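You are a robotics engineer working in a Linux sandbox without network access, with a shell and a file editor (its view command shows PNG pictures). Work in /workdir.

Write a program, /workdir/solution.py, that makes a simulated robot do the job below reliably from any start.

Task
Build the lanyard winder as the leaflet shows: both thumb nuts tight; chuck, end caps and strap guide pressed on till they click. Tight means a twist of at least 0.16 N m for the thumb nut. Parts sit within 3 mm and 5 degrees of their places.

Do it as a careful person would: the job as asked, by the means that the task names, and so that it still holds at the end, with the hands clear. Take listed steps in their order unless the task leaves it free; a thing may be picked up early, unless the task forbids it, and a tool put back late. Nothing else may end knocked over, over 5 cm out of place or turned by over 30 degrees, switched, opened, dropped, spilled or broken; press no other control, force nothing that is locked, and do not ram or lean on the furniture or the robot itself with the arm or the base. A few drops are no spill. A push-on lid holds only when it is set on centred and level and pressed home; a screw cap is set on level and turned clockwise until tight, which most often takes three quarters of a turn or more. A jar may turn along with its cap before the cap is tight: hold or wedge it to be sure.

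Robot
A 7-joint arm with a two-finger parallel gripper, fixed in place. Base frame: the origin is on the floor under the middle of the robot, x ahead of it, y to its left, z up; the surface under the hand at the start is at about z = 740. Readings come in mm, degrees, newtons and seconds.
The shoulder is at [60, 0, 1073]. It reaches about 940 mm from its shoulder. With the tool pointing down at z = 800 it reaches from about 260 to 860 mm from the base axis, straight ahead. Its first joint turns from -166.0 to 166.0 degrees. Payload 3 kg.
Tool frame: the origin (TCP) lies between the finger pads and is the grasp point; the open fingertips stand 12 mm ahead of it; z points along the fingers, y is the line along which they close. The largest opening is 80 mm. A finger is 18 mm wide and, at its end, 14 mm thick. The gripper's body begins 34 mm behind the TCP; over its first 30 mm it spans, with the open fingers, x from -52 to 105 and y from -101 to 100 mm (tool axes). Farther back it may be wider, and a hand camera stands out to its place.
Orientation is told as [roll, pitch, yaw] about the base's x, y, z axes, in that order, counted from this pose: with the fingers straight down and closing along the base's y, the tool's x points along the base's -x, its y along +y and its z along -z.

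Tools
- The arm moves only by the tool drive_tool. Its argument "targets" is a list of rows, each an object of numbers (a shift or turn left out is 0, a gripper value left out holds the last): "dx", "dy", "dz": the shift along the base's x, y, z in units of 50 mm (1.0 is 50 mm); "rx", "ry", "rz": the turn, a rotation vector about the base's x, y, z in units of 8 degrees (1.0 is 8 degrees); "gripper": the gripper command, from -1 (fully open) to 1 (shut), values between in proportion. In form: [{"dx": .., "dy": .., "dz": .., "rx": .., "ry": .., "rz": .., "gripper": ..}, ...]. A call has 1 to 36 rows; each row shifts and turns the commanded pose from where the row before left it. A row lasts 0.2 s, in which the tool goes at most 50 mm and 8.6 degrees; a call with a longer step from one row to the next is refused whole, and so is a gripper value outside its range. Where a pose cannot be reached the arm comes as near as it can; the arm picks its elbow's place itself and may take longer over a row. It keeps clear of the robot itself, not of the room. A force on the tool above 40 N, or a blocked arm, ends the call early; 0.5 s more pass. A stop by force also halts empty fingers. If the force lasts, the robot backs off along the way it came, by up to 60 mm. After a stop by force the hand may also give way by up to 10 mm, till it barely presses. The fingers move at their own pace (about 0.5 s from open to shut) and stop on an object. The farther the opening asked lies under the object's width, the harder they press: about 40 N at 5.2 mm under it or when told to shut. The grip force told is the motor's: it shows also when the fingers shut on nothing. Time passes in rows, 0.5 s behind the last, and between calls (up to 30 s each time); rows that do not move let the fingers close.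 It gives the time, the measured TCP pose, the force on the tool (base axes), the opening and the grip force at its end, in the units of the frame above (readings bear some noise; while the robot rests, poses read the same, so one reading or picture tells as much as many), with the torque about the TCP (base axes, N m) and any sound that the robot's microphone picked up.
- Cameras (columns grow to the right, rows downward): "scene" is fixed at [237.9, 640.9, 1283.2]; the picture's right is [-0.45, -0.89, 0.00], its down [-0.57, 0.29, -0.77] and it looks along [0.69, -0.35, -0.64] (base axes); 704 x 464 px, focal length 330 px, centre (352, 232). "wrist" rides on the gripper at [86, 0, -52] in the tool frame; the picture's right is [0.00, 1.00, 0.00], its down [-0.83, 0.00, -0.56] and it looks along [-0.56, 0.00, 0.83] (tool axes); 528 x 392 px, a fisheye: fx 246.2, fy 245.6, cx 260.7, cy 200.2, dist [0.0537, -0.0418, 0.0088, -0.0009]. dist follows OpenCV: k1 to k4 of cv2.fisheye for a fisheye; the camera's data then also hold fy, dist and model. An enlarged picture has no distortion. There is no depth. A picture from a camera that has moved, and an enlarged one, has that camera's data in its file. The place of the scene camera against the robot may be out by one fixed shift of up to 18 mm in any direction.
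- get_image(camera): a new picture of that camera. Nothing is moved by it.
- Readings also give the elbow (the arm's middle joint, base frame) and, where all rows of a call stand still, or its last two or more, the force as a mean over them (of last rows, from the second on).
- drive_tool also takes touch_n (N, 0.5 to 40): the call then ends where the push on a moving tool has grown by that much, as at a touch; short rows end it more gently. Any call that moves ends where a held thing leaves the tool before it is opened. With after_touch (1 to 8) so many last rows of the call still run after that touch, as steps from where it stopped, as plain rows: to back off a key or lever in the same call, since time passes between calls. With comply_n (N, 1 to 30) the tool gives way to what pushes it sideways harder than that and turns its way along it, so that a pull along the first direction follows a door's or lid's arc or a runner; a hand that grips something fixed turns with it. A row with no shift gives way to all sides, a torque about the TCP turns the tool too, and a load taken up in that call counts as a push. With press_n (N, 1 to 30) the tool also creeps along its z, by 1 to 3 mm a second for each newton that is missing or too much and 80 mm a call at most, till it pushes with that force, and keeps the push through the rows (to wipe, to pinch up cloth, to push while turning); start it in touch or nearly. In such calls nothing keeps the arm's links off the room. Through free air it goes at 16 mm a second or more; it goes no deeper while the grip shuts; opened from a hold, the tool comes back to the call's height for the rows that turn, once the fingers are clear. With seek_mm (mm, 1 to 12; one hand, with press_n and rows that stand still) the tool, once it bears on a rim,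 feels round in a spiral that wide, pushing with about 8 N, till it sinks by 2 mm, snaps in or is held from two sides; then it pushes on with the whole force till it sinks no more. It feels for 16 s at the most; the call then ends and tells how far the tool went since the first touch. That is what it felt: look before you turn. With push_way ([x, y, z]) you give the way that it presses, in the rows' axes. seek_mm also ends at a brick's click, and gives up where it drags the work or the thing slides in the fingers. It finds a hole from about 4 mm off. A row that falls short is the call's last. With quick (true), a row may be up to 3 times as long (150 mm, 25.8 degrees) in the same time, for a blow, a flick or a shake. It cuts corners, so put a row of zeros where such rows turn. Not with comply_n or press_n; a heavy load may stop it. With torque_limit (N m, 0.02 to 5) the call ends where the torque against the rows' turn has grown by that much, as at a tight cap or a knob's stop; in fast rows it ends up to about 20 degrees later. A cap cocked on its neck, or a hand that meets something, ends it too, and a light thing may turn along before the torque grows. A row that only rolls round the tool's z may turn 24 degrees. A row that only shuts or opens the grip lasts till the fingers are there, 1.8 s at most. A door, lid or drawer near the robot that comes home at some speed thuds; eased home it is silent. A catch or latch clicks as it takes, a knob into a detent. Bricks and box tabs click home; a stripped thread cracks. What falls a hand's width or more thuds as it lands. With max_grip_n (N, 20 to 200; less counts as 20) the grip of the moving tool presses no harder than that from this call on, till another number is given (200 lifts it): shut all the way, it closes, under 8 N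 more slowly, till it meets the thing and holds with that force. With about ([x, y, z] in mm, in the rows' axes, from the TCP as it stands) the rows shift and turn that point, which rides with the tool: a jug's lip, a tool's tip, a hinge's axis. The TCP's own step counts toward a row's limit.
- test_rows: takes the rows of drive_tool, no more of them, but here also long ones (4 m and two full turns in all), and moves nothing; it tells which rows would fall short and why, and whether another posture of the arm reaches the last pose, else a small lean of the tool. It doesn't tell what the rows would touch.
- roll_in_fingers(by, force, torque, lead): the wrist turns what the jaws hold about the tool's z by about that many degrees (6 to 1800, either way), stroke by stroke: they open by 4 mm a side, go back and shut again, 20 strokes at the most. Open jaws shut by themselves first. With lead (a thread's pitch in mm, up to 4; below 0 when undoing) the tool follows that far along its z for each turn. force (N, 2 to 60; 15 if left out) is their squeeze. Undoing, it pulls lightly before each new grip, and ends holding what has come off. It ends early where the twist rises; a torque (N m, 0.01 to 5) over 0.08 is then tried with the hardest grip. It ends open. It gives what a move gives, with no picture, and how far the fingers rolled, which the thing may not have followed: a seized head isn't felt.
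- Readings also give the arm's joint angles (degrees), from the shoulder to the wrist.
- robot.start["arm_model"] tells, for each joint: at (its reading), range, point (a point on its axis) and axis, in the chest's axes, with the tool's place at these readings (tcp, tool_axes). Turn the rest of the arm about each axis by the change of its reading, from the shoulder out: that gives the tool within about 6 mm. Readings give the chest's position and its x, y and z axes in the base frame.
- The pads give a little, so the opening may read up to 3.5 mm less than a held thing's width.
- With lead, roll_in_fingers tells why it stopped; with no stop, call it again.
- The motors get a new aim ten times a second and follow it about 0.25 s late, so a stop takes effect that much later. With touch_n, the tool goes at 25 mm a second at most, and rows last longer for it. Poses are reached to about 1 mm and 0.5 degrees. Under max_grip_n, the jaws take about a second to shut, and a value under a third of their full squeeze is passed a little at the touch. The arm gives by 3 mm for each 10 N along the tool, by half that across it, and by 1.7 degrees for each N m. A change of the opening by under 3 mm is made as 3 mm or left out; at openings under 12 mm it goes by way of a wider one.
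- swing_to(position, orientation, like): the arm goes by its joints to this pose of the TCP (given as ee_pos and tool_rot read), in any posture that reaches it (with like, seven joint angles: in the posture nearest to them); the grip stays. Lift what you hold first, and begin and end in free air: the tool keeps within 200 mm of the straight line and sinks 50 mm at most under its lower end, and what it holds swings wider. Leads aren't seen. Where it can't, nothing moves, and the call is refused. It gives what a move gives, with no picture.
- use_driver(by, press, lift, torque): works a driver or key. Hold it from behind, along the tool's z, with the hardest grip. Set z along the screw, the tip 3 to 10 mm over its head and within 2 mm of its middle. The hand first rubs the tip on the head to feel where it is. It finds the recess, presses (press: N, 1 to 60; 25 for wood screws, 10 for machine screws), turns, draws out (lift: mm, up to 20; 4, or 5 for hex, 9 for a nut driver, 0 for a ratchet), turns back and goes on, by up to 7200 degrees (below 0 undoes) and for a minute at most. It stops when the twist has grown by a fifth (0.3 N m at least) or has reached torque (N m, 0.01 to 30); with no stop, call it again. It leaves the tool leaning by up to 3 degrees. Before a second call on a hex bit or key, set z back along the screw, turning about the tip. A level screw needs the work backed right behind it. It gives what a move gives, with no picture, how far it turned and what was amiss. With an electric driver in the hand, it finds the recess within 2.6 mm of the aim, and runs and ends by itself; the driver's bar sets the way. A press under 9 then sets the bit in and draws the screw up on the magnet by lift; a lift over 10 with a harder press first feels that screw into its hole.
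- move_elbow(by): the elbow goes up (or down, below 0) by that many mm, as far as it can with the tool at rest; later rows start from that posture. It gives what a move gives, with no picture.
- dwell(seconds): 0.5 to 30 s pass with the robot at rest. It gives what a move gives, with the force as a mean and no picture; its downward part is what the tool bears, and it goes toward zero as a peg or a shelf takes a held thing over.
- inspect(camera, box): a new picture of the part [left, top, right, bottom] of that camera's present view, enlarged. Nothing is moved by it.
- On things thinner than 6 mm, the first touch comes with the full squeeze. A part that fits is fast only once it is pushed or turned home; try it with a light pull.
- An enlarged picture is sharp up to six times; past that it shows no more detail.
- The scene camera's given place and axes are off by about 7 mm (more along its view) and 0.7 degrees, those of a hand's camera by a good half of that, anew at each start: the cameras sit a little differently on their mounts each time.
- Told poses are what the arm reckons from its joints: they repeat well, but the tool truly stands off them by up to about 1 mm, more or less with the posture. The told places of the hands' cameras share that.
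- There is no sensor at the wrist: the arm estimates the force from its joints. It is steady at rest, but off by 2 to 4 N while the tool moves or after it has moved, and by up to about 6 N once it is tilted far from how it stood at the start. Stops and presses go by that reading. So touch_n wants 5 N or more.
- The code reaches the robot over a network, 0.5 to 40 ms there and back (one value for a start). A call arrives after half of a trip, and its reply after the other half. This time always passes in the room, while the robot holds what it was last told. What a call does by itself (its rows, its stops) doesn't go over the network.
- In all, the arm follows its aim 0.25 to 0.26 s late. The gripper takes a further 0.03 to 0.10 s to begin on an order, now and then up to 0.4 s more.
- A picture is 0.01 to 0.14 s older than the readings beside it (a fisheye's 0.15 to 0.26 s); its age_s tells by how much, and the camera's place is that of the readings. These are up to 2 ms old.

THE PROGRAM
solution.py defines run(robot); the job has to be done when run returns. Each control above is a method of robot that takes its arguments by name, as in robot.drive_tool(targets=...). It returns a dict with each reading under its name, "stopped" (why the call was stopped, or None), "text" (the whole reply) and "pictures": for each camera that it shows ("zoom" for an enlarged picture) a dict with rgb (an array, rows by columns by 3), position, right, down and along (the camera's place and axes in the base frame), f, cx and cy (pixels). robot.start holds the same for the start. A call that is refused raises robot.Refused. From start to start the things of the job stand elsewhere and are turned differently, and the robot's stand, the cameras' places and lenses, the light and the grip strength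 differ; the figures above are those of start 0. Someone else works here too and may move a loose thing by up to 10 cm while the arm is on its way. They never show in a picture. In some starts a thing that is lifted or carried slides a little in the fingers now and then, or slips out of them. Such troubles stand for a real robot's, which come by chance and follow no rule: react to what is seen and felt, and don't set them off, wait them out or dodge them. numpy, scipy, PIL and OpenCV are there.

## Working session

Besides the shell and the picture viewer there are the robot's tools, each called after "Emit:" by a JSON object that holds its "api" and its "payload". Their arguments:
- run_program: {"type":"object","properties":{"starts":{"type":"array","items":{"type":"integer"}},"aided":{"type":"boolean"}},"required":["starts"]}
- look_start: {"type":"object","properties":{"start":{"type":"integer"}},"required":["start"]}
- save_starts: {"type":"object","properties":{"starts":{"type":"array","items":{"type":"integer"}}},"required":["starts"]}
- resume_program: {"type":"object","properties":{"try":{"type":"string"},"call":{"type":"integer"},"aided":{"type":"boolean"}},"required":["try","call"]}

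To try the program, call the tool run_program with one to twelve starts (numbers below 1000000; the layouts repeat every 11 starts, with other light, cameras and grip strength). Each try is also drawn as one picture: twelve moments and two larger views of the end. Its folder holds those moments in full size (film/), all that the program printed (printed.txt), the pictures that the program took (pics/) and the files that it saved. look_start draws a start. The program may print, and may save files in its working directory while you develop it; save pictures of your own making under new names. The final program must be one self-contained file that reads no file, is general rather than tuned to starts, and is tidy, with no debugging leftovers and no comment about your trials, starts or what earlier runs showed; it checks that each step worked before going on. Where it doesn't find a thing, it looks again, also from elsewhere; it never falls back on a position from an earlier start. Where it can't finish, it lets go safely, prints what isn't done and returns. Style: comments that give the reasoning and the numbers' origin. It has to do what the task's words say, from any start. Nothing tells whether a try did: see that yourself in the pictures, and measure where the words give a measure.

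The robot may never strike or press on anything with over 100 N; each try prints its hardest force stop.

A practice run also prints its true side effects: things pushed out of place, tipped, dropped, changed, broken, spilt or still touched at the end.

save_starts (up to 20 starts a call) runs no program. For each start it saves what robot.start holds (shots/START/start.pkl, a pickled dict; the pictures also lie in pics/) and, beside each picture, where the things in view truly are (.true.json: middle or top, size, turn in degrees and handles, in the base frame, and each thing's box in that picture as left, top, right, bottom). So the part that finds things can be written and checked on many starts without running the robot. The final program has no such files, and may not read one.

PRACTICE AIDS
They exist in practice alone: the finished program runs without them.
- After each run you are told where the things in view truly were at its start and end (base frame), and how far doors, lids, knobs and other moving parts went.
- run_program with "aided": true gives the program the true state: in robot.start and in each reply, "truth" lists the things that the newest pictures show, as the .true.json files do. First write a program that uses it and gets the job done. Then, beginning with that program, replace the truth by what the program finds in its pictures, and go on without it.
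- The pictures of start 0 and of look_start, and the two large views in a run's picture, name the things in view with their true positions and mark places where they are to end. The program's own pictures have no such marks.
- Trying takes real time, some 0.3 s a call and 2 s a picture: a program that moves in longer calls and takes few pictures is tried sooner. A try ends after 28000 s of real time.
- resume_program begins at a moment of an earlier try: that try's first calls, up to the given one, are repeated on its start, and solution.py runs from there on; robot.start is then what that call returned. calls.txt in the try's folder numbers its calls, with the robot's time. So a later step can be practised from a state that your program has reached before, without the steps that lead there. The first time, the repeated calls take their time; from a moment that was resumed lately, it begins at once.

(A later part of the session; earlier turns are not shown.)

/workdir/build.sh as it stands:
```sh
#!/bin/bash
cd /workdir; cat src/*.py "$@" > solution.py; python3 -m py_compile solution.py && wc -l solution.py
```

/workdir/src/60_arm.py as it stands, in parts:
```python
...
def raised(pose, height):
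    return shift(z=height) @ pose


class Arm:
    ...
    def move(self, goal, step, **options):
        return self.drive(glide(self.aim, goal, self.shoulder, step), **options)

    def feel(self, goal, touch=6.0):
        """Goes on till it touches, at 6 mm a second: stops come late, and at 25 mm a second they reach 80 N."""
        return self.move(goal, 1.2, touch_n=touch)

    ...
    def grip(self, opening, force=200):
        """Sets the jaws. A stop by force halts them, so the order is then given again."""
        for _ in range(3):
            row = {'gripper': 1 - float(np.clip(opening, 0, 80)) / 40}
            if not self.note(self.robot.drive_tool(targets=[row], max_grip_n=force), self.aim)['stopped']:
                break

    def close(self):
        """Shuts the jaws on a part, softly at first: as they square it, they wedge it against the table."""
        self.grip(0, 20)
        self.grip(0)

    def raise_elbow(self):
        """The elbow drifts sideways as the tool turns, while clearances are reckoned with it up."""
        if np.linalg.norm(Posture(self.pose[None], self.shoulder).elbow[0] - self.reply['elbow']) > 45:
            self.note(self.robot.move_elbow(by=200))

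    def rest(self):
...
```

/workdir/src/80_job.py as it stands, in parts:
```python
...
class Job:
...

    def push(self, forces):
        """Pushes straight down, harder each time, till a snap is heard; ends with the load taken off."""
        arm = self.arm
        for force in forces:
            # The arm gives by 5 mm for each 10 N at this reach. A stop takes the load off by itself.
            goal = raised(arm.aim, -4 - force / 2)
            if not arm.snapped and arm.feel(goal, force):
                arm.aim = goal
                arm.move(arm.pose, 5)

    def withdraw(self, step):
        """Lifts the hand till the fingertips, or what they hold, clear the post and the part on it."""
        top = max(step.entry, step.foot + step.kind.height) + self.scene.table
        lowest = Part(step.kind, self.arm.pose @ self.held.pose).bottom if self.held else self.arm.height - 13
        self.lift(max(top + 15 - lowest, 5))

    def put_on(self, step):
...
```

Emit:
{"api": "run_program", "payload": {"starts": [52,45,46]}}

```text
start 52: the program ran to its end; ended at 1329 s after 738 calls; force stops 0; side effects: none; picture: runs/023_start52/film.png
truly, at the start (base frame, mm): brass bush middle [625.0, -52.0, 745.0], turned 127.0 degrees; brass bush middle [775.0, -41.0, 745.0], turned -21.0 degrees; brass bush middle [553.0, -131.0, 745.0], turned -16.0 degrees; crank wheel middle [900.0, -221.0, 765.0], turned -62.0 degrees; white gear middle [889.0, -15.0, 752.0], turned -124.0 degrees; blue gear middle [707.0, 74.0, 756.0], turned -145.0 degrees; guide roller middle [718.0, -373.0, 754.0], turned 51.0 degrees; guide roller middle [382.0, -632.0, 754.0], turned 89.0 degrees; guide roller middle [416.0, -532.0, 754.0], turned -87.0 degrees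; thumb nut middle [472.0, -211.0, 747.0], turned -110.0 degrees; thumb nut middle [339.0, -347.0, 747.0], turned -70.0 degrees; card chuck middle [337.0, -703.0, 752.0], turned 143.0 degrees; end cap middle [673.0, -441.0, 747.0], turned -24.0 degrees; end cap middle [458.0, -642.0, 747.0], turned -144.0 degrees; end cap middle [467.0, -495.0, 747.0], turned -103.0 degrees; strap guide middle [205.0, -548.0, 750.0], turned 43.0 degrees
truly, at the end (base frame, mm): crank wheel middle [700.0, -248.0, 790.0], turned -134.0 degrees; white gear middle [644.0, -303.0, 777.0], turned 34.0 degrees; blue gear middle [612.0, -335.0, 781.0], turned 74.0 degrees; guide roller middle [547.0, -359.0, 826.0], turned 144.0 degrees; guide roller middle [512.0, -393.0, 826.0], turned 134.0 degrees; guide roller middle [570.0, -416.0, 826.0], turned -60.0 degrees; thumb nut middle [700.0, -247.0, 797.0], turned -95.0 degrees; thumb nut middle [644.0, -303.0, 797.0], turned -35.0 degrees; card chuck middle [612.0, -335.0, 810.0], turned 45.0 degrees; end cap middle [571.0, -416.0, 848.0], turned 0.0 degrees; end cap middle [513.0, -392.0, 848.0], turned -109.0 degrees; end cap middle [547.0, -359.0, 848.0], turned -128.0 degrees; strap guide middle [534.0, -453.0, 821.0], turned -135.0 degrees; winder base middle [622.0, -325.0, 795.0], turned -135.0 degrees; winder leaflet middle [756.0, -543.0, 873.0], turned -135.0 degrees
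brass bush on gear post 1: the brass bush is no longer where it was seen
The winder is built: all parts are seen on their seats, the nuts are tight and the push fits have clicked.
real 1379 cpu 116

start 45: the program ran to its end; ended at 1334 s after 758 calls; force stops 0; side effects: none; picture: runs/023_start45/film.png
truly, at the start (base frame, mm): brass bush middle [437.0, 208.0, 745.0], turned -130.0 degrees; brass bush middle [569.0, 447.0, 745.0], turned 99.0 degrees; brass bush middle [517.0, 569.0, 745.0], turned -160.0 degrees; crank wheel middle [754.0, 484.0, 765.0], turned -113.0 degrees; white gear middle [606.0, 541.0, 752.0], turned -12.0 degrees; blue gear middle [415.0, 379.0, 756.0], turned 137.0 degrees; guide roller middle [433.0, -176.0, 754.0], turned -21.0 degrees; guide roller middle [717.0, 28.0, 754.0], turned 93.0 degrees; guide roller middle [606.0, -189.0, 754.0], turned -60.0 degrees; thumb nut middle [474.0, 41.0, 747.0], turned -137.0 degrees; thumb nut middle [786.0, -261.0, 747.0], turned -19.0 degrees; card chuck middle [431.0, -54.0, 752.0], turned -126.0 degrees; end cap middle [501.0, 151.0, 747.0], turned -123.0 degrees; end cap middle [534.0, -77.0, 747.0], turned -105.0 degrees; end cap middle [605.0, -142.0, 747.0], turned 153.0 degrees; strap guide middle [755.0, -124.0, 750.0], turned -95.0 degrees
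truly, at the end (base frame, mm): crank wheel middle [619.0, 320.0, 790.0], turned -89.0 degrees; white gear middle [619.0, 241.0, 777.0], turned 12.0 degrees; blue gear middle [620.0, 195.0, 781.0], turned -13.0 degrees; guide roller middle [590.0, 85.0, 826.0], turned 41.0 degrees; guide roller middle [590.0, 133.0, 826.0], turned 123.0 degrees; guide roller middle [647.0, 109.0, 826.0], turned 10.0 degrees; thumb nut middle [619.0, 320.0, 797.0], turned -117.0 degrees; thumb nut middle [619.0, 241.0, 797.0], turned 33.0 degrees; card chuck middle [620.0, 195.0, 810.0], turned -90.0 degrees; end cap middle [590.0, 133.0, 848.0], turned -104.0 degrees; end cap middle [648.0, 109.0, 848.0], turned -83.0 degrees; end cap middle [590.0, 85.0, 849.0], turned -178.0 degrees; strap guide middle [648.0, 57.0, 821.0], turned -90.0 degrees; winder base middle [619.0, 210.0, 795.0], turned -90.0 degrees; winder leaflet middle [864.0, 158.0, 873.0], turned -96.0 degrees
brass bush on gear post 1: the brass bush is no longer where it was seen
The winder is built: all parts are seen on their seats, the nuts are tight and the push fits have clicked.
real 1398 cpu 105

start 46: the program ran to its end; ended at 1316 s after 724 calls; force stops 0; side effects: none; picture: runs/023_start46/film.png
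truly, at the start (base frame, mm): brass bush middle [593.0, -134.0, 745.0], turned -117.0 degrees; brass bush middle [617.0, 21.0, 745.0], turned 75.0 degrees; brass bush middle [917.0, -36.0, 745.0], turned -157.0 degrees; crank wheel middle [857.0, -140.0, 765.0], turned 155.0 degrees; white gear middle [621.0, -78.0, 752.0], turned 37.0 degrees; blue gear middle [716.0, -172.0, 756.0], turned -121.0 degrees; guide roller middle [622.0, -471.0, 754.0], turned -155.0 degrees; guide roller middle [506.0, -632.0, 754.0], turned 160.0 degrees; guide roller middle [390.0, -258.0, 754.0], turned 127.0 degrees; thumb nut middle [124.0, -614.0, 747.0], turned 147.0 degrees; thumb nut middle [478.0, -233.0, 747.0], turned 19.0 degrees; card chuck middle [361.0, -640.0, 752.0], turned -38.0 degrees; end cap middle [312.0, -481.0, 747.0], turned 34.0 degrees; end cap middle [422.0, -585.0, 747.0], turned -142.0 degrees; end cap middle [336.0, -509.0, 747.0], turned -8.0 degrees; strap guide middle [408.0, -691.0, 750.0], turned 32.0 degrees
truly, at the end (base frame, mm): crank wheel middle [664.0, -282.0, 790.0], turned -134.0 degrees; white gear middle [609.0, -338.0, 777.0], turned 79.0 degrees; blue gear middle [576.0, -370.0, 781.0], turned 96.0 degrees; guide roller middle [511.0, -393.0, 826.0], turned -120.0 degrees; guide roller middle [477.0, -428.0, 826.0], turned -155.0 degrees; guide roller middle [535.0, -452.0, 826.0], turned 122.0 degrees; thumb nut middle [609.0, -338.0, 797.0], turned -98.0 degrees; thumb nut middle [664.0, -283.0, 797.0], turned 33.0 degrees; card chuck middle [576.0, -370.0, 810.0], turned 45.0 degrees; end cap middle [477.0, -428.0, 848.0], turned 70.0 degrees; end cap middle [535.0, -452.0, 848.0], turned -148.0 degrees; end cap middle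 [511.0, -394.0, 848.0], turned 17.0 degrees; strap guide middle [498.0, -489.0, 821.0], turned -135.0 degrees; winder base middle [587.0, -360.0, 795.0], turned -135.0 degrees; winder leaflet middle [789.0, -535.0, 873.0], turned -133.0 degrees
The winder is built: all parts are seen on their seats, the nuts are tight and the push fits have clicked.
real 1365 cpu 114
```

```bash
cd /workdir && python dev/sm.py 023; grep -m4 -A1 "max_grip_n: 20 " runs/023_start52/log.txt | cut -c1-200
```

```text
## /workdir/runs/023_start45
 find_plate 0.86 [608. 204.] calibrate 6 views 0.79 [-3. 4.03 -2.02 -0.64 0.24 0.06] survey [620.37 209.69 739.52] [array([615.68, -12.76, 0.22]), array([-614.32, -11.77, 0.74
brass bush r 37 c12: pick(l0 c8)
   !! brass bush on gear post 1: the brass bush is no longer where it was seen
brass bush r 48 c15: pick(l0 c8) h0.89 w0.90 w0.90 seat[-0.37 0.87 y-0.0]
brass bush r 77 c18: pick(l5 c15) h0.87 w0.83 w0.86 seat[0.11 0.89 y-0.0]
brass bush r 107 c20: pick(l0 c11) h0.69 w0.69 w0.80 seat[-0.38 0.83 y-0.0]
crank wheel r 140 c23: pick(l20 c12D) h0.54 pick(l10 c8) h0.55 w0.54 SEEK w0.79 seat[0.64 0.61 y0.3]
white gear r 203 c26: pick(l0 c5) h0.53 w0.74 SEEK w0.77 seat[-0.10 0.61 y-9.5]
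blue gear r 257 c37: pick(l0 c11) h0.61 w0.66 w0.74 seat[0.09 0.65 y0.1]
thumb nut r 308 c51: pick(l5 c8) h0.83 w0.65 w0.65 seat[7.53 0.87 y0.1] tw2 tw2 w0.67 seat[0.06 0.76 y0.1]
thumb nut r 614 c57: EMPTY EMPTY pick(l5 c6) h0.81 w0.66 w0.64 seat[7.38 0.84 y0.2] tw2 tw1 w0.65 seat[0.36 0.75 y0.3]
chuck r 946 c68: pick(l27 c26D) h0.87 pick(l0 c21) h0.85 w0.66 snap@22 w0.69 seat[-0.16 0.87 y0.0]
roller r 1027 c80: pick(l0 c8) h0.69 w0.70 w0.72 seat[-0.20 0.66 y0.1]
roller r 1062 c84: pick(l0 c7) h0.68 w0.72 w0.73 seat[-0.74 0.76 y0.1]
roller r 1100 c87: pick(l5 c11) h0.66 w0.72 SEEK w0.70 seat[-0.54 0.81 y0.2]
end cap r 1134 c90: pick(l5 c9) h0.71 w0.64 snap@22 w0.65 seat[-0.02 0.86 y0.1]
end cap r 1180 c92: pick(l5 c7) h0.71 w0.73 w0.67 seat[1.74 0.86 y0.1] snap@30 w0.75 seat[0.28 0.83 y0.1]
end cap r 1254 c95: pick(l0 c7) h0.72 w0.68 w0.69 seat[0.93 0.88 y0.2] snap@20 w0.65 seat[1.02 0.84 y0.2]
strap guide r 1316 c98: pick(l21 c10D) h0.73 pick(l10 c13) h0.80 w0.59 snap@22 w0.62 seat[-0.08 0.78 y0.3]
   !! The winder is built: all parts are seen on their seats, the nuts are tight and the push fits have clicked.
   !! real 1398 cpu 105
## /workdir/runs/023_start46
 find_plate 0.82 [ 588. -352.] calibrate 6 views 0.78 [-5.5 -4.67 -1.48 -0.24 0.04 0. ] survey [ 586.66 -360.99 740.09] [array([612.61, 5.21, -0.27]), array([-617.21, -15.94, 0.0
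brass bush r 40 c14: pick(l0 c11) h0.95 w0.91 w0.87 seat[-0.29 0.89 y-0.0]
brass bush r 71 c18: pick(l0 c11) h0.96 w0.84 w0.85 seat[-0.33 0.87 y-0.1]
brass bush r 104 c21: pick(l25 c15D) h0.79 pick(l0 c14) h0.78 w0.72 w0.80 seat[-0.58 0.71 y-0.0]
crank wheel r 163 c26: pick(l10 c9) h0.51 w0.59 w0.74 seat[0.13 0.57 y0.5]
white gear r 198 c29: pick(l0 c8) h0.47 w0.71 SEEK w0.74 seat[-0.01 0.52 y9.6]
blue gear r 246 c42: pick(l5 c7) h0.52(2) w0.60 SEEK w0.67 seat[0.20 0.55 y-2.0]
thumb nut r 313 c58: pick(l0 c7) h0.84 w0.70 w0.68 seat[7.39 0.85 y0.2] tw64 tw18 w0.70 seat[-0.16 0.80 y0.1]
thumb nut r 608 c63: pick(l0 c6) h0.80 w0.65 w0.61 seat[7.40 0.81 y0.0] tw42 tw22 w0.64 seat[-0.23 0.76 y0.0]
chuck r 916 c67: pick(l0 c1D) h0.78 pick(l27 c20D) h0.86 pick(l0 c18) h0.91 w0.67 snap@14 w0.67 seat[-0.41 0.85 y0.1]
roller r 1027 c87: pick(l0 c3) h0.75 w0.70 SEEK w0.73 seat[0.16 0.64 y0.1]
roller r 1074 c90: pick(l5 c8) h0.69 w0.73 w0.73 seat[-0.67 0.75 y0.1]
roller r 1113 c94: pick(l5 c6) h0.77 w0.71 SEEK w0.71 seat[-0.10 0.63 y0.2]
end cap r 1149 c98: pick(l0 c6) h0.73 w0.64 snap@22 w0.62 seat[-0.17 0.82 y0.1]
end cap r 1193 c101: pick(l0 c2) h0.61 w0.76 snap@22 w0.77 seat[-0.03 0.81 y0.2]
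end cap r 1239 c104: pick(l0 c7) h0.67 w0.64 snap@22 w0.66 seat[-0.19 0.80 y0.2]
strap guide r 1281 c107: pick(l21 c12D) h0.59 pick(l10 c10) h0.74 w0.66 snap@22 w0.66 seat[-0.32 0.75 y-0.1]
   !! The winder is built: all parts are seen on their seats, the nuts are tight and the push fits have clicked.
   !! real 1365 cpu 114
## /workdir/runs/023_start52
 find_plate 0.87 [ 624. -316.] calibrate 6 views 0.80 [-5.77 -4.41 -6.62 -0.08 -0.03 0.09] survey [ 622.02 -325.66 739.92] [array([601.7 , -14.98, -0.23]), array([-615.65, 4.23, 0.3
brass bush r 37 c12: pick(l0 c6)
   !! brass bush on gear post 1: the brass bush is no longer where it was seen
brass bush r 48 c15: pick(l0 c8) h0.90 w0.94 w0.88 seat[-0.01 0.88 y0.0]
brass bush r 77 c18: pick(l0 c12) h0.88 w0.83 w0.84 seat[0.10 0.93 y-0.1]
brass bush r 108 c21: pick(l0 c14) h0.76 w0.80 w0.79 seat[-0.41 0.78 y-0.0]
crank wheel r 138 c23: pick(l15 c23D) h0.51 pick(l0 c9) h0.53 w0.83 w0.81 seat[0.19 0.58 y0.7]
white gear r 199 c27: pick(l15 c9D) h0.39 pick(l0 c8) h0.46 w0.76 w0.76 seat[-0.54 0.65 y10.7]
blue gear r 296 c55: pick(l0 c7) h0.62 w0.66 w0.70 seat[-0.03 0.66 y2.0]
thumb nut r 351 c70: pick(l5 c7) h0.80 w0.71 w0.65 seat[7.40 0.85 y0.1] tw1 tw22 w0.69 seat[-0.12 0.80 y0.1]
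thumb nut r 653 c74: pick(l5 c8) h0.83 w0.67 w0.68 seat[7.27 0.87 y0.0] tw64 tw2 w0.69 seat[0.27 0.72 y0.2]
chuck r 957 c79: pick(l27 c29D) h0.91 pick(l0 c20) h0.94 w0.69 snap@22 w0.69 seat[-0.54 0.90 y0.2]
roller r 1037 c92: pick(l10 c11) h0.73 w0.68 w0.74 seat[0.05 0.70 y0.1]
roller r 1070 c95: pick(l0 c4) h0.77(3) h0.76 w0.74 w0.70 seat[-0.59 0.79 y0.1]
roller r 1121 c99: pick(l0 c3) h0.76 w0.71 w0.74 seat[-0.75 0.66 y-0.0]
end cap r 1159 c102: pick(l0 c5) h0.74 w0.67 snap@14 w0.64 seat[-0.05 0.89 y-0.0]
end cap r 1197 c105: pick(l0 c8) h0.74 w0.76 snap@14 w0.76 seat[0.12 0.89 y0.0]
end cap r 1232 c107: pick(l0 c2) h0.74 w0.67 snap@29 w0.71 seat[-0.26 0.89 y-0.0]
strap guide r 1288 c110: pick(l45 c21D) h0.81 pick(l10 c9) h0.75 w0.68 snap@29 w0.73 seat[0.01 0.78 y-0.1]
   !! The winder is built: all parts are seen on their seats, the nuts are tight and the push fits have clicked.
   !! real 1379 cpu 116
```

```bash
cd /workdir && W=210 ./lg 023_start45 '===== end cap on roller post 2' '===== strap' | sed 's/STOP.*heard/STOP heard/; s/stopped in row.*//' | grep -v "d {1 max" | awk '/lined up/{p=1} /=====/{p=0; print} p'; W=210 ./lg 023_start45 '===== thumb nut on gear post 2' 'picked' | grep -v '^  #'
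```

```text
===== end cap on roller post 2 real 1180 cpu 92
lined up end cap on roller post 2 uvz [101.11  27.6  101.04] tilt 0.0 yaw 110.0 home z 855.7
  #647 d {12 touch_n: 7} t1175 P649.0 109.2 857.0 R-0.1 5.3 30.0 F0.5 0.4 1.4 T0.32 0.18 0.01 w15.3/18 STOP 
  #648 d {10 touch_n: 14} t1177 P649.1 109.3 856.8 R-0.1 5.2 30.0 F0.3 0.5 2.1 T0.25 0.21 0.09 w15.3/18 STOP 
  #649 d {13 touch_n: 22} t1180 P649.6 109.4 853.2 R-0.2 4.9 29.9 F0.6 -0.5 3.0 T0.38 0.13 0.09 w15.6/18 STOP 
  #650 d {16 touch_n: 29} t1183 P649.6 109.5 853.1 R-0.2 4.8 29.9 F0.0 -0.3 5.1 T0.44 0.11 0.05 w15.3/18 STOP 
  #652 d {5} t1186 P648.1 108.6 881.4 R-0.2 4.9 29.9 F1.6 -0.2 -0.2 T0.28 0.14 -0.08 w24.4/0  
winder_in 0.67 [ 0.38 -0.61 -0.14]
see_mounted uvz [101.39  27.67 102.59] tilt 0.0 yaw 0.1 above 1.74 agree 0.86
  #657 d {1} t1190 P647.8 108.3 878.9 R0.1 0.2 30.0 F0.6 -0.3 0.7 T0.21 -0.03 0.07 w0.0/19  
  #658 d {2 touch_n: 8} t1191 P647.8 108.2 872.8 R0.1 0.2 30.0 F0.3 -0.2 0.0 T0.3 -0.06 0.1 w0.0/19  
  #659 d {7 touch_n: 6.0} t1193 P647.7 108.1 868.6 R0.1 0.3 30.0 F0.4 -0.2 1.0 T0.3 -0.03 0.12 w0.0/19 STOP 
  #660 d {12 touch_n: 20} t1195 P647.8 108.1 868.6 R0.2 0.3 30.0 F0.0 -0.3 2.4 T0.3 0.0 0.04 w0.0/19 STOP 
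  #661 d {16 touch_n: 30} t1198 P647.9 108.2 867.5 R0.1 0.2 30.0 F-0.1 -0.4 4.6 T0.21 0.09 0.0 w0.0/19 STOP heard: snap | 
  #662 d {4} t1200 P647.7 108.0 881.5 R0.1 0.2 30.0 F0.0 -0.5 -0.8 T0.31 0.04 -0.02 w0.0/18  
winder_in 0.75 [ 0.12 -0.48 -0.07]
see_mounted uvz [101.04  27.65 101.21] tilt 0.0 yaw 0.1 above 0.28 agree 0.83
===== end cap on roller post 3 real 1254 cpu 95
lined up end cap on roller post 3 uvz [125.54 -30.45 101.36] tilt 0.0 yaw 120.2 home z 856.0
  #686 d {12 touch_n: 7} t1229 P590.2 84.6 857.0 R0.0 -0.2 40.4 F0.8 -0.1 0.6 T0.2 0.14 0.22 w15.3/19 STOP 
  #687 d {10 touch_n: 14} t1231 P590.6 84.8 856.9 R0.0 -0.2 40.4 F0.4 0.1 0.6 T0.21 0.15 0.21 w15.3/18 STOP 
  #688 d {13 touch_n: 22} t1234 P591.2 85.3 852.7 R0.0 -0.3 40.4 F0.3 1.6 1.4 T0.25 0.15 0.17 w15.3/19 STOP 
  #689 d {16 touch_n: 29} t1236 P591.2 85.3 852.6 R-0.1 -0.4 40.5 F0.0 2.4 3.1 T0.2 0.16 0.07 w15.3/19 STOP 
  #691 d {6} t1240 P590.4 84.1 882.8 R0.0 0.2 40.4 F0.9 0.3 -1.2 T0.15 0.12 0.03 w24.4/0  
winder_in 0.69 [ 0.55 -0.51  0.53]
see_mounted uvz [125.58 -30.22 102.47] tilt 0.0 yaw 0.2 above 0.93 agree 0.88
  #696 d {2} t1244 P589.7 83.5 878.7 R0.0 0.1 29.8 F0.2 -0.4 0.4 T0.37 0.12 0.13 w0.0/19  
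  #697 d {2 touch_n: 8} t1245 P589.6 83.6 873.1 R0.0 0.1 30.0 F-0.4 -0.3 0.4 T0.39 0.01 0.19 w0.0/19  
  #698 d {7 touch_n: 6.0} t1247 P590.4 84.4 868.6 R0.0 0.1 30.0 F-0.3 0.2 1.0 T0.24 0.1 0.06 w0.0/20 STOP 
  #699 d {12 touch_n: 20} t1250 P590.4 84.4 868.6 R0.0 0.2 30.0 F-1.0 -0.1 2.6 T0.3 0.11 0.01 w0.0/19 STOP heard: snap | 
  #700 d {4} t1251 P589.9 83.8 882.0 R0.0 0.1 30.0 F1.0 -0.6 -0.7 T0.28 0.04 -0.01 w0.0/19  
winder_in 0.65 [ 0.49 -0.14  0.44]
see_mounted uvz [125.49 -29.98 102.46] tilt 0.0 yaw 0.2 above 1.02 agree 0.84
===== strap guide on the square post real 1316 cpu 98
===== thumb nut on gear post 2 real 614 cpu 57
take_in []
take_in []
take_in [('end cap', [502.0, 151.0, 747.0], 0, (1.32))]
take_in [('chuck', [431.0, -54.0, 752.0], 108, (1.23)), ('roller', [434.0, -177.0, 754.0], 0, (1.19)), ('end cap', [502.0, 151.0, 747.0], 0, (1.29)), ('end cap', [535.0, -77.0, 747.0], 0, (1.27))]
take_in [('chuck', [431.0, -54.0, 752.0], 108, (1.35)), ('roller', [434.0, -177.0, 753.0], 0, (1.24)), ('end cap', [606.0, -141.0, 747.0], 0, (1.3)), ('end cap', [535.0, -76.0, 747.0], 0, (1.31))]
take_in [('strap guide', [756.0, -124.0, 750.0], 90, (1.12)), ('roller', [606.0, -189.0, 754.0], 0, (1.25)), ('thumb nut', [787.0, -261.0, 747.0], 0, (1.33)), ('end cap', [605.0, -142.0, 747.0], 0, (1.36))]
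take_in [('strap guide', [756.0, -123.0, 750.0], 90, (1.16)), ('thumb nut', [787.0, -261.0, 747.0], 0, (1.25))]
pick thumb nut [ 786.66 -260.6   747.04] lean 5 cost 6 
picked True [ 786.43 -261.12  747.63]
```

```bash
cd /workdir && for r in 023_start52 023_start45 023_start46; do grep -o ' w[0-9.]*/[0-9]*' runs/$r/log.txt | cut -d/ -f2 | sort -n | uniq -c | tr '\n' ' '; echo; grep -m2 -A2 "max_grip_n: 20}" runs/$r/log.txt | cut -c1-170; done; grep -i "grip" runs/023_start45/calls.txt | head -3
```

```text
    436 0       1 17      13 18       5 19      10 20       1 21      66 30     104 31       6 32 
  #59 d {1 max_grip_n: 20} t68 P694.6 1.4 756.5 R0.1 -0.1 20.0 F-2.6 -0.5 -0.6 T-0.13 -0.26 -0.1 w21.2/18   @j [-5, 43, 5, 106, -6, 32, -16]
  #60 d {1 max_grip_n: 200} t70 P694.6 1.4 756.5 R0.1 -0.1 20.0 F-2.7 -0.5 -0.5 T-0.11 -0.27 -0.1 w20.8/30   @j [-5, 43, 5, 106, -6, 32, -16]
  #61 d {6} t71 P694.8 1.9 787.2 R0.1 -0.1 20.0 F-1.2 0.2 -0.4 T-0.17 -0.05 -0.08 w20.8/30   @j [-5, 39, 5, 107, -6, 34, -16]
--
  #88 d {1 max_grip_n: 20} t109 P552.6 -131.6 756.6 R0.0 -0.2 10.0 F-0.1 0.6 0.4 T-0.17 -0.07 0.15 w21.2/18   @j [-15, 30, 0, 133, 0, 17, -25]
  #89 d {1 max_grip_n: 200} t110 P552.6 -131.5 756.6 R0.0 -0.2 10.0 F-0.2 0.5 0.4 T-0.16 -0.08 0.15 w21.2/30   @j [-15, 30, 0, 133, 0, 17, -25]
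  #90 d {6} t112 P552.1 -131.4 786.8 R0.0 -0.1 10.0 F0.6 1.1 -1.5 T-0.15 -0.03 -0.07 w21.2/31   @j [-15, 25, 0, 134, 0, 20, -25]
    443 0       2 16      10 17      34 18      27 19       2 20      33 25     106 26       1 27 
  #59 d {1 max_grip_n: 20} t72 P565.7 517.3 755.5 R0.0 0.0 29.7 F1.3 0.8 0.0 T0.11 0.22 -0.03 w21.1/18   @j [38, 57, 9, 79, -11, 45, 22]
  #60 d {1 max_grip_n: 200} t72 P565.7 517.4 755.5 R0.0 0.0 29.7 F1.0 0.9 0.0 T0.11 0.19 -0.04 w20.8/25   @j [38, 57, 9, 79, -11, 45, 22]
  #61 d {6} t74 P565.3 517.1 786.5 R0.0 0.0 29.7 F1.7 1.5 -0.6 T0.13 0.15 -0.07 w20.8/25   @j [38, 53, 10, 81, -11, 47, 22]
--
  #88 d {1 max_grip_n: 20} t111 P437.6 207.7 756.2 R0.2 4.9 49.8 F1.2 0.3 0.2 T0.0 0.02 0.22 w21.3/18   @j [18, 24, 8, 144, -18, 17, -7]
  #89 d {1 max_grip_n: 200} t112 P437.6 207.7 756.2 R0.2 4.9 49.8 F1.3 0.4 0.3 T0.01 0.02 0.22 w21.3/25   @j [18, 24, 8, 144, -18, 17, -7]
  #90 d {6} t113 P437.5 207.3 787.7 R0.2 5.0 49.8 F1.1 -0.2 -0.8 T0.31 0.1 0.15 w21.3/26   @j [15, 18, 11, 146, -15, 21, -9]
    426 0       1 15      22 16       8 17       9 18      52 26     109 27       5 28 
  #47 d {1 max_grip_n: 20} t61 P592.3 -134.0 756.8 R0.1 -0.4 30.0 F-1.0 2.4 0.2 T-0.2 -0.12 -0.24 w21.5/16   @j [2, 35, -14, 124, 21, 23, -59]
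  #48 d {1 max_grip_n: 200} t62 P592.3 -134.0 756.8 R0.1 -0.4 30.0 F-1.2 2.3 0.2 T-0.2 -0.13 -0.24 w21.2/27   @j [2, 35, -14, 124, 21, 23, -59]
  #49 d {6} t63 P591.9 -133.7 787.2 R0.1 0.1 30.0 F0.5 -1.0 -0.2 T0.14 -0.06 -0.27 w21.2/26   @j [4, 30, -16, 126, 19, 26, -57]
--
  #76 d {1 max_grip_n: 20} t102 P616.5 20.5 756.0 R-0.2 -0.4 20.1 F0.5 -0.6 -0.5 T0.19 -0.17 -0.02 w21.2/16   @j [19, 36, -15, 123, 22, 23, -33]
  #77 d {1 max_grip_n: 200} t103 P616.5 20.5 756.0 R-0.2 -0.4 20.1 F0.4 -0.5 -0.6 T0.19 -0.17 -0.02 w21.0/27   @j [19, 36, -15, 123, 22, 23, -33]
  #78 d {6} t104 P616.5 20.5 786.8 R-0.2 -0.4 20.1 F1.2 0.1 -1.2 T0.17 0.03 -0.25 w21.0/26   @j [21, 32, -17, 124, 20, 26, -32]
```

```bash
cd /workdir && for r in 023_start45 023_start46 023_start52; do grep -A2 "max_grip_n: 20}" runs/$r/log.txt | grep -o ' w[0-9.]*/[0-9]*' | paste - - - | tr '\t\n' ' ;'; echo; done;  for r in 022_start44 020_start41 018_start26; do grep -o ' w[0-9.]*/[0-9]*' runs/$r/log.txt | grep -v '/0$' | awk -F'[w/]' '{k=int($2/2)*2; s[k]+=$3; n[k]++} END{for(k in s) printf "w%s:%.0f ", k, s[k]/n[k]; print ""}'; done
```

```text
 w21.1/18  w20.8/25  w20.8/25; w21.3/18  w21.3/25  w21.3/26; w21.1/18  w20.8/26  w20.8/26; w25.2/18  w25.2/26  w25.2/25; w25.5/19  w25.2/25  w25.2/26; w25.2/17  w25.2/26  w25.2/26; w25.2/18  w25.0/25  w25.0/26; w28.6/18  w28.6/26  w28.6/25; w28.9/18  w28.6/25  w28.6/26; w69.7/19  w69.7/26  w69.7/26; w12.0/18  w12.0/19  w12.0/18; w21.8/18  w21.8/26  w21.8/26; w21.6/18  w21.6/26  w21.6/26; w21.6/19  w21.6/26  w21.6/26; w15.1/17  w15.1/17  w15.1/17; w15.3/18  w15.3/18  w15.3/18; w15.3/19  w15.3/18  w15.3/20; w20.0/18  w19.8/26  w19.8/26; w20.0/18  w20.0/26  w20.0/26;
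 w21.5/16  w21.2/27  w21.2/26; w21.2/16  w21.0/27  w21.0/26; w21.0/16  w21.0/27  w21.0/26; w21.2/16  w21.0/26  w21.0/26; w25.8/18  w25.5/27  w25.5/27; w25.5/16  w25.2/26  w25.2/26; w25.0/16  w24.8/27  w24.8/27; w29.2/18  w29.0/26  w29.0/27; w28.8/16  w28.5/27  w28.5/27; w69.8/16  w69.8/26  w69.8/26; w69.8/16  w69.5/27  w69.5/27; w12.0/16  w12.0/27  w12.0/27; w22.0/16  w22.0/27  w22.0/28; w22.0/16  w22.0/28  w22.0/28; w21.8/16  w21.8/28  w21.8/27; w15.2/16  w15.2/16  w15.2/16; w15.2/18  w15.2/17  w15.2/17; w15.0/15  w15.0/27  w15.0/27; w19.8/18  w19.8/27  w19.5/27; w20.0/16  w20.0/27  w20.0/26;
 w21.2/18  w20.8/30  w20.8/30; w21.2/18  w21.2/30  w21.2/31; w21.2/18  w21.2/31  w21.2/30; w12.6/17  w12.6/31  w12.6/31; w25.6/19  w25.6/31  w25.6/30; w24.8/18  w24.6/30  w24.6/30; w25.2/18  w24.8/31  w24.8/30; w24.8/18  w24.6/30  w24.6/31; w28.8/18  w28.8/31  w28.8/30; w28.8/18  w28.8/30  w28.8/31; w69.6/19  w69.6/30  w69.6/30; w12.0/18  w12.0/30  w12.0/31; w21.6/19  w21.6/32  w21.6/31; w21.4/18  w21.4/32  w21.4/31; w21.6/18  w21.6/31  w21.6/31; w15.2/20  w15.2/20  w15.2/20; w15.2/19  w14.8/31  w14.8/31; w15.2/19  w14.8/32  w14.8/31; w20.0/18  w20.0/31  w20.0/31; w20.0/18  w20.0/31  w20.0/31;
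w10:32 w12:6 w14:32 w20:32 w22:32 w24:32 w28:32 w68:32 
w0:20 w12:26 w20:26 w24:26 w28:26 
w12:28 w20:28 w24:28 
```

```bash
cd /workdir && for r in 023_start45 023_start46 022_start62; do grep -B2 -A1 "seek_mm" runs/$r/log.txt | grep -v '== state' | sed 's/stops so far: [0-9], the hardest at [0-9]* N//; s/@j.*//; s/stopped in row \([0-9]*\).*/r\1/' | cut -c1-300; grep -B3 seek_mm runs/$r/log.txt | grep "lined up" | cut -c1-120; done
```

```text
  #180 d {36 touch_n: 7} t246 P619.7 321.1 812.0 R0.0 9.9 -49.8 F0.6 0.2 -1.3 T0.05 0.21 0.0 w25.2/26 STOP r19
  #181 d {3 press_n: 8 seek_mm: 5 push_way: 0 0 -1} t250 P619.2 321.1 789.6 R0.0 10.0 -49.7 F-0.8 -0.6 1.5 T0.02 -0.02 0.15 w25.2/26 STOP the tool went since the first touch: [-0.2, -0.1, -12.8] | r3
  #182 d {1 max_grip_n: 200} t250 P619.2 321.1 789.6 R0.0 10.0 -49.7 F-0.8 -0.2 0.7 T0.0 -0.02 0.15 w33.3/0   
--
  #208 d {35 touch_n: 7} t294 P620.5 241.4 811.6 R0.3 0.0 92.6 F0.7 0.9 0.6 T0.16 0.19 0.11 w25.2/26 STOP r18
  #209 d {3 press_n: 8 seek_mm: 5 push_way: 0 0 -1} t300 P620.0 241.1 788.5 R-0.4 -0.3 92.6 F0.7 0.6 1.4 T0.07 0.16 0.13 w25.2/25 STOP the tool went since the first touch: [-0.5, -0.5, -0.1] | r3
  #210 d {1 max_grip_n: 200} t301 P620.0 241.1 788.5 R-0.4 -0.3 92.6 F0.6 0.5 0.8 T0.08 0.16 0.14 w34.1/0   
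--
  #592 d {36 touch_n: 7} t1104 P589.9 84.3 865.9 R0.1 4.8 60.4 F1.2 2.3 0.4 T0.11 -0.04 0.14 w21.6/26 STOP r8
  #593 d {3 press_n: 8 seek_mm: 5 push_way: 0 0 -1} t1109 P590.2 84.9 829.3 R-0.6 5.4 60.3 F0.1 0.2 0.2 T0.14 -0.07 0.16 w21.6/25 STOP the tool went since the first touch: [0.1, 0.5, -36.6] | r3
  #594 d {1 max_grip_n: 200} t1110 P590.1 84.9 829.3 R-0.6 5.3 60.3 F0.2 0.2 0.4 T0.13 -0.06 0.16 w34.6/0   
lined up crank wheel on gear post 1 uvz [-110.93   -0.19   24.83] tilt 0.0 yaw 0.0 home z 789.1
lined up white gear on gear post 2 uvz [-31.86   0.19  25.15] tilt 0.0 yaw 123.3 home z 788.3
lined up roller on roller post 3 uvz [125.49 -30.38  72.4 ] tilt 0.0 yaw 150.2 home z 830.5
  #194 d {36 touch_n: 7} t290 P608.9 -339.5 812.5 R0.0 0.0 52.4 F-1.9 1.0 1.2 T0.07 -0.01 0.06 w25.2/27 STOP r18
  #195 d {3 press_n: 8 seek_mm: 5 push_way: 0 0 -1} t293 P608.3 -339.3 789.3 R-0.1 0.0 52.4 F-1.7 0.3 0.0 T-0.01 -0.13 -0.02 w25.2/27 STOP the tool went since the first touch: [-0.2, 0.2, -22.9] | r3
  #196 d {1 max_grip_n: 200} t294 P608.4 -339.4 789.3 R-0.1 0.0 52.4 F-1.7 0.4 0.5 T-0.05 -0.1 0.0 w34.2/0   
--
  #224 d {24 touch_n: 7} t344 P577.2 -370.5 810.9 R-0.3 4.5 -126.2 F0.6 0.6 0.5 T-0.07 0.0 0.0 w24.8/26 STOP r8
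  #225 d {3 press_n: 8 seek_mm: 5 push_way: 0 0 -1} t350 P576.6 -370.2 789.6 R0.2 4.6 -126.1 F1.2 0.3 1.0 T0.07 0.08 -0.11 w24.8/27 STOP the tool went since the first touch: [-0.5, 0.4, 0.0] | r3
  #226 d {1 max_grip_n: 200} t351 P576.6 -370.2 789.6 R0.2 4.6 -126.1 F0.4 0.6 0.9 T0.06 0.06 -0.11 w33.8/0   
--
  #525 d {36 touch_n: 7} t1032 P511.0 -393.9 854.4 R0.3 0.0 -5.0 F2.9 1.6 -0.2 T0.06 0.08 0.09 w22.0/27 STOP r15
  #526 d {3 press_n: 8 seek_mm: 5 push_way: 0 0 -1} t1040 P511.7 -393.4 828.7 R0.0 -0.1 -5.0 F0.6 -0.1 1.2 T0.06 -0.11 0.09 w22.0/27 STOP the tool went since the first touch: [0.6, 0.4, -0.1] | r3
  #527 d {1 max_grip_n: 200} t1041 P511.6 -393.4 828.6 R0.1 -0.1 -5.0 F0.4 -0.1 0.9 T0.07 -0.12 0.1 w35.0/0   
--
  #579 d {36 touch_n: 7} t1113 P476.4 -428.6 865.2 R0.2 -5.3 4.9 F1.5 -0.3 -1.3 T0.28 0.07 0.07 w21.8/27 STOP r8
  #580 d {3 press_n: 8 seek_mm: 5 push_way: 0 0 -1} t1117 P476.4 -428.2 828.9 R-0.1 -5.1 5.1 F1.9 1.9 0.6 T-0.04 -0.12 0.05 w21.5/27 STOP the tool went since the first touch: [0.0, 0.2, -36.1] | r3
  #581 d {1 max_grip_n: 200} t1118 P476.4 -428.2 828.8 R-0.1 -5.1 5.1 F1.8 2.0 0.3 T-0.05 -0.11 0.05 w34.5/0   
lined up white gear on gear post 2 uvz [-31.68   0.07  24.89] tilt 0.0 yaw 167.7 home z 788.8
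lined up blue gear on gear post 3 uvz [13.49 -0.13 25.15] tilt 0.0 yaw 1.9 home z 789.6
lined up roller on roller post 1 uvz [ 77.31 -30.74  72.28] tilt 0.0 yaw 170.1 home z 829.3
lined up roller on roller post 3 uvz [125.36 -30.48  72.48] tilt 0.0 yaw -179.9 home z 829.8
  #182 d {35 touch_n: 7} t269 P619.8 242.2 812.0 R0.1 5.1 102.0 F-1.3 1.1 2.1 T-0.05 -0.22 0.19 w25.1/38 STOP r17
  #183 d {3 press_n: 8 seek_mm: 5 push_way: 0 0 -1} t272 P619.4 241.8 788.8 R0.1 5.1 102.0 F0.1 1.2 2.0 T-0.01 -0.07 0.25 w25.1/38 STOP the tool went since the first touch: [-0.5, -0.3, -23.0] | r3
  #184 d {1} t274 P619.4 241.9 788.8 R0.1 5.1 102.0 F0.2 1.2 1.7 T-0.08 -0.12 0.14 w34.2/0   
lined up white gear on gear post 2 uvz [-31.88   0.67  24.75] tilt 0.0 yaw 122.7 home z 788.3
```

```bash
cd /workdir && python - <<'E'
p='src/60_arm.py'; s=open(p).read()
s=s.replace('''        self.grip(0, 20)
        self.grip(0)
''','''        self.grip(0, 20)
        soft = self.reply['gripper_force']
        self.grip(0)
        # So small a change of the order may be left out; the part is square by now and can be taken anew.
        if self.reply['gripper_force'] < soft + 4:
            self.grip(self.opening + 5)
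            self.grip(0)
''')
open(p,'w').write(s)
p='src/80_job.py'; s=open(p).read()
old=s[s.index("    def push(self, forces):"):s.index("    def withdraw(self, step):")]
new='''    def push(self, forces):
        """Pushes straight down, harder each time, till a snap is heard; ends with the load taken off."""
        arm = self.arm
        for force in (*forces, 12):
            # The push that overcomes the catch may stop a millimetre short, so a light one follows it.
            snapped = arm.snapped
            force = 12 if snapped else force
            # The arm gives by 5 mm for each 10 N at this reach. A stop takes the load off by itself.
            goal = raised(arm.aim, -4 - force / 2)
            if arm.feel(goal, force):
                arm.aim = goal
                arm.move(arm.pose, 5)
            if snapped:
                break

'''
s=s.replace(old,new)
open(p,'w').write(s)
E
./build.sh dev/h.py
```

```text
1965 solution.py
```

Emit:
{"api": "run_program", "payload": {"starts": [47,48,49]}}

```text
start 47: the program ran to its end; ended at 1200 s after 667 calls; force stops 0; side effects: none; picture: runs/024_start47/film.png
truly, at the start (base frame, mm): brass bush middle [698.0, -100.0, 745.0], turned 102.0 degrees; brass bush middle [548.0, -237.0, 745.0], turned 4.0 degrees; brass bush middle [398.0, -309.0, 745.0], turned 121.0 degrees; crank wheel middle [902.0, -291.0, 765.0], turned 21.0 degrees; white gear middle [807.0, -47.0, 752.0], turned 124.0 degrees; blue gear middle [619.0, -161.0, 756.0], turned -150.0 degrees; guide roller middle [580.0, -554.0, 754.0], turned 5.0 degrees; guide roller middle [441.0, -635.0, 754.0], turned 92.0 degrees; guide roller middle [312.0, -376.0, 754.0], turned -95.0 degrees; thumb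 nut middle [211.0, -453.0, 747.0], turned -14.0 degrees; thumb nut middle [344.0, -536.0, 747.0], turned 30.0 degrees; card chuck middle [288.0, -814.0, 752.0], turned 18.0 degrees; end cap middle [360.0, -600.0, 747.0], turned -114.0 degrees; end cap middle [275.0, -501.0, 747.0], turned 25.0 degrees; end cap middle [451.0, -702.0, 747.0], turned 26.0 degrees; strap guide middle [161.0, -728.0, 750.0], turned -157.0 degrees
truly, at the end (base frame, mm): crank wheel middle [630.0, -318.0, 790.0], turned -134.0 degrees; white gear middle [574.0, -374.0, 777.0], turned 123.0 degrees; blue gear middle [542.0, -406.0, 781.0], turned 97.0 degrees; guide roller middle [580.0, -554.0, 754.0], turned 5.0 degrees; guide roller middle [441.0, -635.0, 754.0], turned 92.0 degrees; guide roller middle [312.0, -376.0, 754.0], turned -95.0 degrees; thumb nut middle [574.0, -374.0, 797.0], turned 44.0 degrees; thumb nut middle [629.0, -318.0, 797.0], turned 55.0 degrees; card chuck middle [622.0, -43.0, 752.0], turned 27.0 degrees; end cap middle [360.0, -600.0, 747.0], turned -114.0 degrees; end cap middle [275.0, -501.0, 747.0], turned 25.0 degrees; end cap middle [451.0, -702.0, 747.0], turned 26.0 degrees; strap guide middle [161.0, -728.0, 750.0], turned -157.0 degrees; winder base middle [552.0, -396.0, 795.0], turned -135.0 degrees; winder leaflet middle [729.0, -597.0, 873.0], turned -134.0 degrees
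brass bush on gear post 2: the brass bush is no longer where it was seen
crank wheel on gear post 1: the crank wheel left the fingers
crank wheel on gear post 1: the crank wheel is not seen in the fingers
chuck on the blue gear: no chuck can be found or reached
chuck on the blue gear: the chuck left the fingers
chuck on the blue gear: there is no clear way
chuck on the blue gear: there is no clear way
chuck on the blue gear: there is no clear way
chuck on the blue gear: there is no clear way
chuck on the blue gear: there is no clear way
chuck on the blue gear: there is no clear way
Stopped: chuck on the blue gear failed eight times. Not done: chuck on the blue gear; roller on roller post 1; roller on roller post 2; roller on roller post 3; end cap on roller post 1; end cap on roller post 2; end cap on roller post 3; strap guide on the square post
real 1252 cpu 127

start 48: the program ran to its end; ended at 1375 s after 751 calls; force stops 0; side effects: none; picture: runs/024_start48/film.png
truly, at the start (base frame, mm): brass bush middle [463.0, 216.0, 745.0], turned -148.0 degrees; brass bush middle [441.0, 11.0, 745.0], turned -2.0 degrees; brass bush middle [718.0, 268.0, 745.0], turned -5.0 degrees; crank wheel middle [824.0, 417.0, 765.0], turned -38.0 degrees; white gear middle [580.0, 412.0, 752.0], turned -96.0 degrees; blue gear middle [573.0, 554.0, 756.0], turned -33.0 degrees; guide roller middle [785.0, -166.0, 754.0], turned 2.0 degrees; guide roller middle [642.0, -195.0, 754.0], turned -2.0 degrees; guide roller middle [589.0, -213.0, 754.0], turned 135.0 degrees; thumb nut middle [495.0, -73.0, 747.0], turned 39.0 degrees; thumb nut middle [665.0, -433.0, 747.0], turned -77.0 degrees; card chuck middle [471.0, -294.0, 752.0], turned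 165.0 degrees; end cap middle [762.0, 17.0, 747.0], turned -144.0 degrees; end cap middle [744.0, -103.0, 747.0], turned 128.0 degrees; end cap middle [561.0, -410.0, 747.0], turned 5.0 degrees; strap guide middle [698.0, -365.0, 750.0], turned 38.0 degrees
truly, at the end (base frame, mm): crank wheel middle [619.0, 170.0, 790.0], turned -90.0 degrees; white gear middle [619.0, 92.0, 777.0], turned -55.0 degrees; blue gear middle [619.0, 46.0, 781.0], turned -168.0 degrees; guide roller middle [590.0, -65.0, 826.0], turned 52.0 degrees; guide roller middle [590.0, -17.0, 826.0], turned 4.0 degrees; guide roller middle [648.0, -40.0, 826.0], turned 155.0 degrees; thumb nut middle [619.0, 170.0, 797.0], turned 79.0 degrees; thumb nut middle [619.0, 91.0, 797.0], turned 23.0 degrees; card chuck middle [619.0, 46.0, 810.0], turned -90.0 degrees; end cap middle [648.0, -41.0, 848.0], turned -133.0 degrees; end cap middle [590.0, -17.0, 848.0], turned 139.0 degrees; end cap middle [590.0, -65.0, 848.0], turned 65.0 degrees; strap guide middle [648.0, -93.0, 821.0], turned -90.0 degrees; winder base middle [619.0, 60.0, 795.0], turned -90.0 degrees; winder leaflet middle [890.0, 103.0, 873.0], turned -89.0 degrees
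The winder is built: all parts are seen on their seats, the nuts are tight and the push fits have clicked.
real 1539 cpu 119

start 49: the program ran to its end; ended at 1379 s after 761 calls; force stops 0; side effects: none; picture: runs/024_start49/film.png
truly, at the start (base frame, mm): brass bush middle [636.0, 551.0, 745.0], turned 77.0 degrees; brass bush middle [459.0, 293.0, 745.0], turned 173.0 degrees; brass bush middle [746.0, 234.0, 745.0], turned 60.0 degrees; crank wheel middle [792.0, 485.0, 765.0], turned 164.0 degrees; white gear middle [483.0, 427.0, 752.0], turned 51.0 degrees; blue gear middle [621.0, 618.0, 756.0], turned 122.0 degrees; guide roller middle [519.0, -79.0, 754.0], turned -113.0 degrees; guide roller middle [729.0, -69.0, 754.0], turned -26.0 degrees; guide roller middle [632.0, -277.0, 754.0], turned -155.0 degrees; thumb nut middle [617.0, -150.0, 747.0], turned -150.0 degrees; thumb nut middle [464.0, -264.0, 747.0], turned -152.0 degrees; card chuck middle [448.0, -126.0, 752.0], turned 15.0 degrees; end cap middle [733.0, 69.0, 747.0], turned -73.0 degrees; end cap middle [731.0, 18.0, 747.0], turned 28.0 degrees; end cap middle [596.0, -72.0, 747.0], turned -89.0 degrees; strap guide middle [691.0, -293.0, 750.0], turned 38.0 degrees
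truly, at the end (base frame, mm): crank wheel middle [619.0, 270.0, 790.0], turned -92.0 degrees; white gear middle [620.0, 192.0, 777.0], turned 84.0 degrees; blue gear middle [620.0, 146.0, 781.0], turned 112.0 degrees; guide roller middle [648.0, 59.0, 826.0], turned -93.0 degrees; guide roller middle [590.0, 83.0, 826.0], turned 4.0 degrees; guide roller middle [590.0, 35.0, 826.0], turned -94.0 degrees; thumb nut middle [620.0, 270.0, 797.0], turned -99.0 degrees; thumb nut middle [620.0, 191.0, 797.0], turned -90.0 degrees; card chuck middle [620.0, 146.0, 810.0], turned -90.0 degrees; end cap middle [648.0, 59.0, 848.0], turned -23.0 degrees; end cap middle [590.0, 35.0, 848.0], turned 56.0 degrees; end cap middle [590.0, 83.0, 848.0], turned -101.0 degrees; strap guide middle [648.0, 7.0, 821.0], turned -90.0 degrees; winder base middle [620.0, 160.0, 795.0], turned -90.0 degrees; winder leaflet middle [879.0, 165.0, 873.0], turned -90.0 degrees
The winder is built: all parts are seen on their seats, the nuts are tight and the push fits have clicked.
real 1513 cpu 113
```

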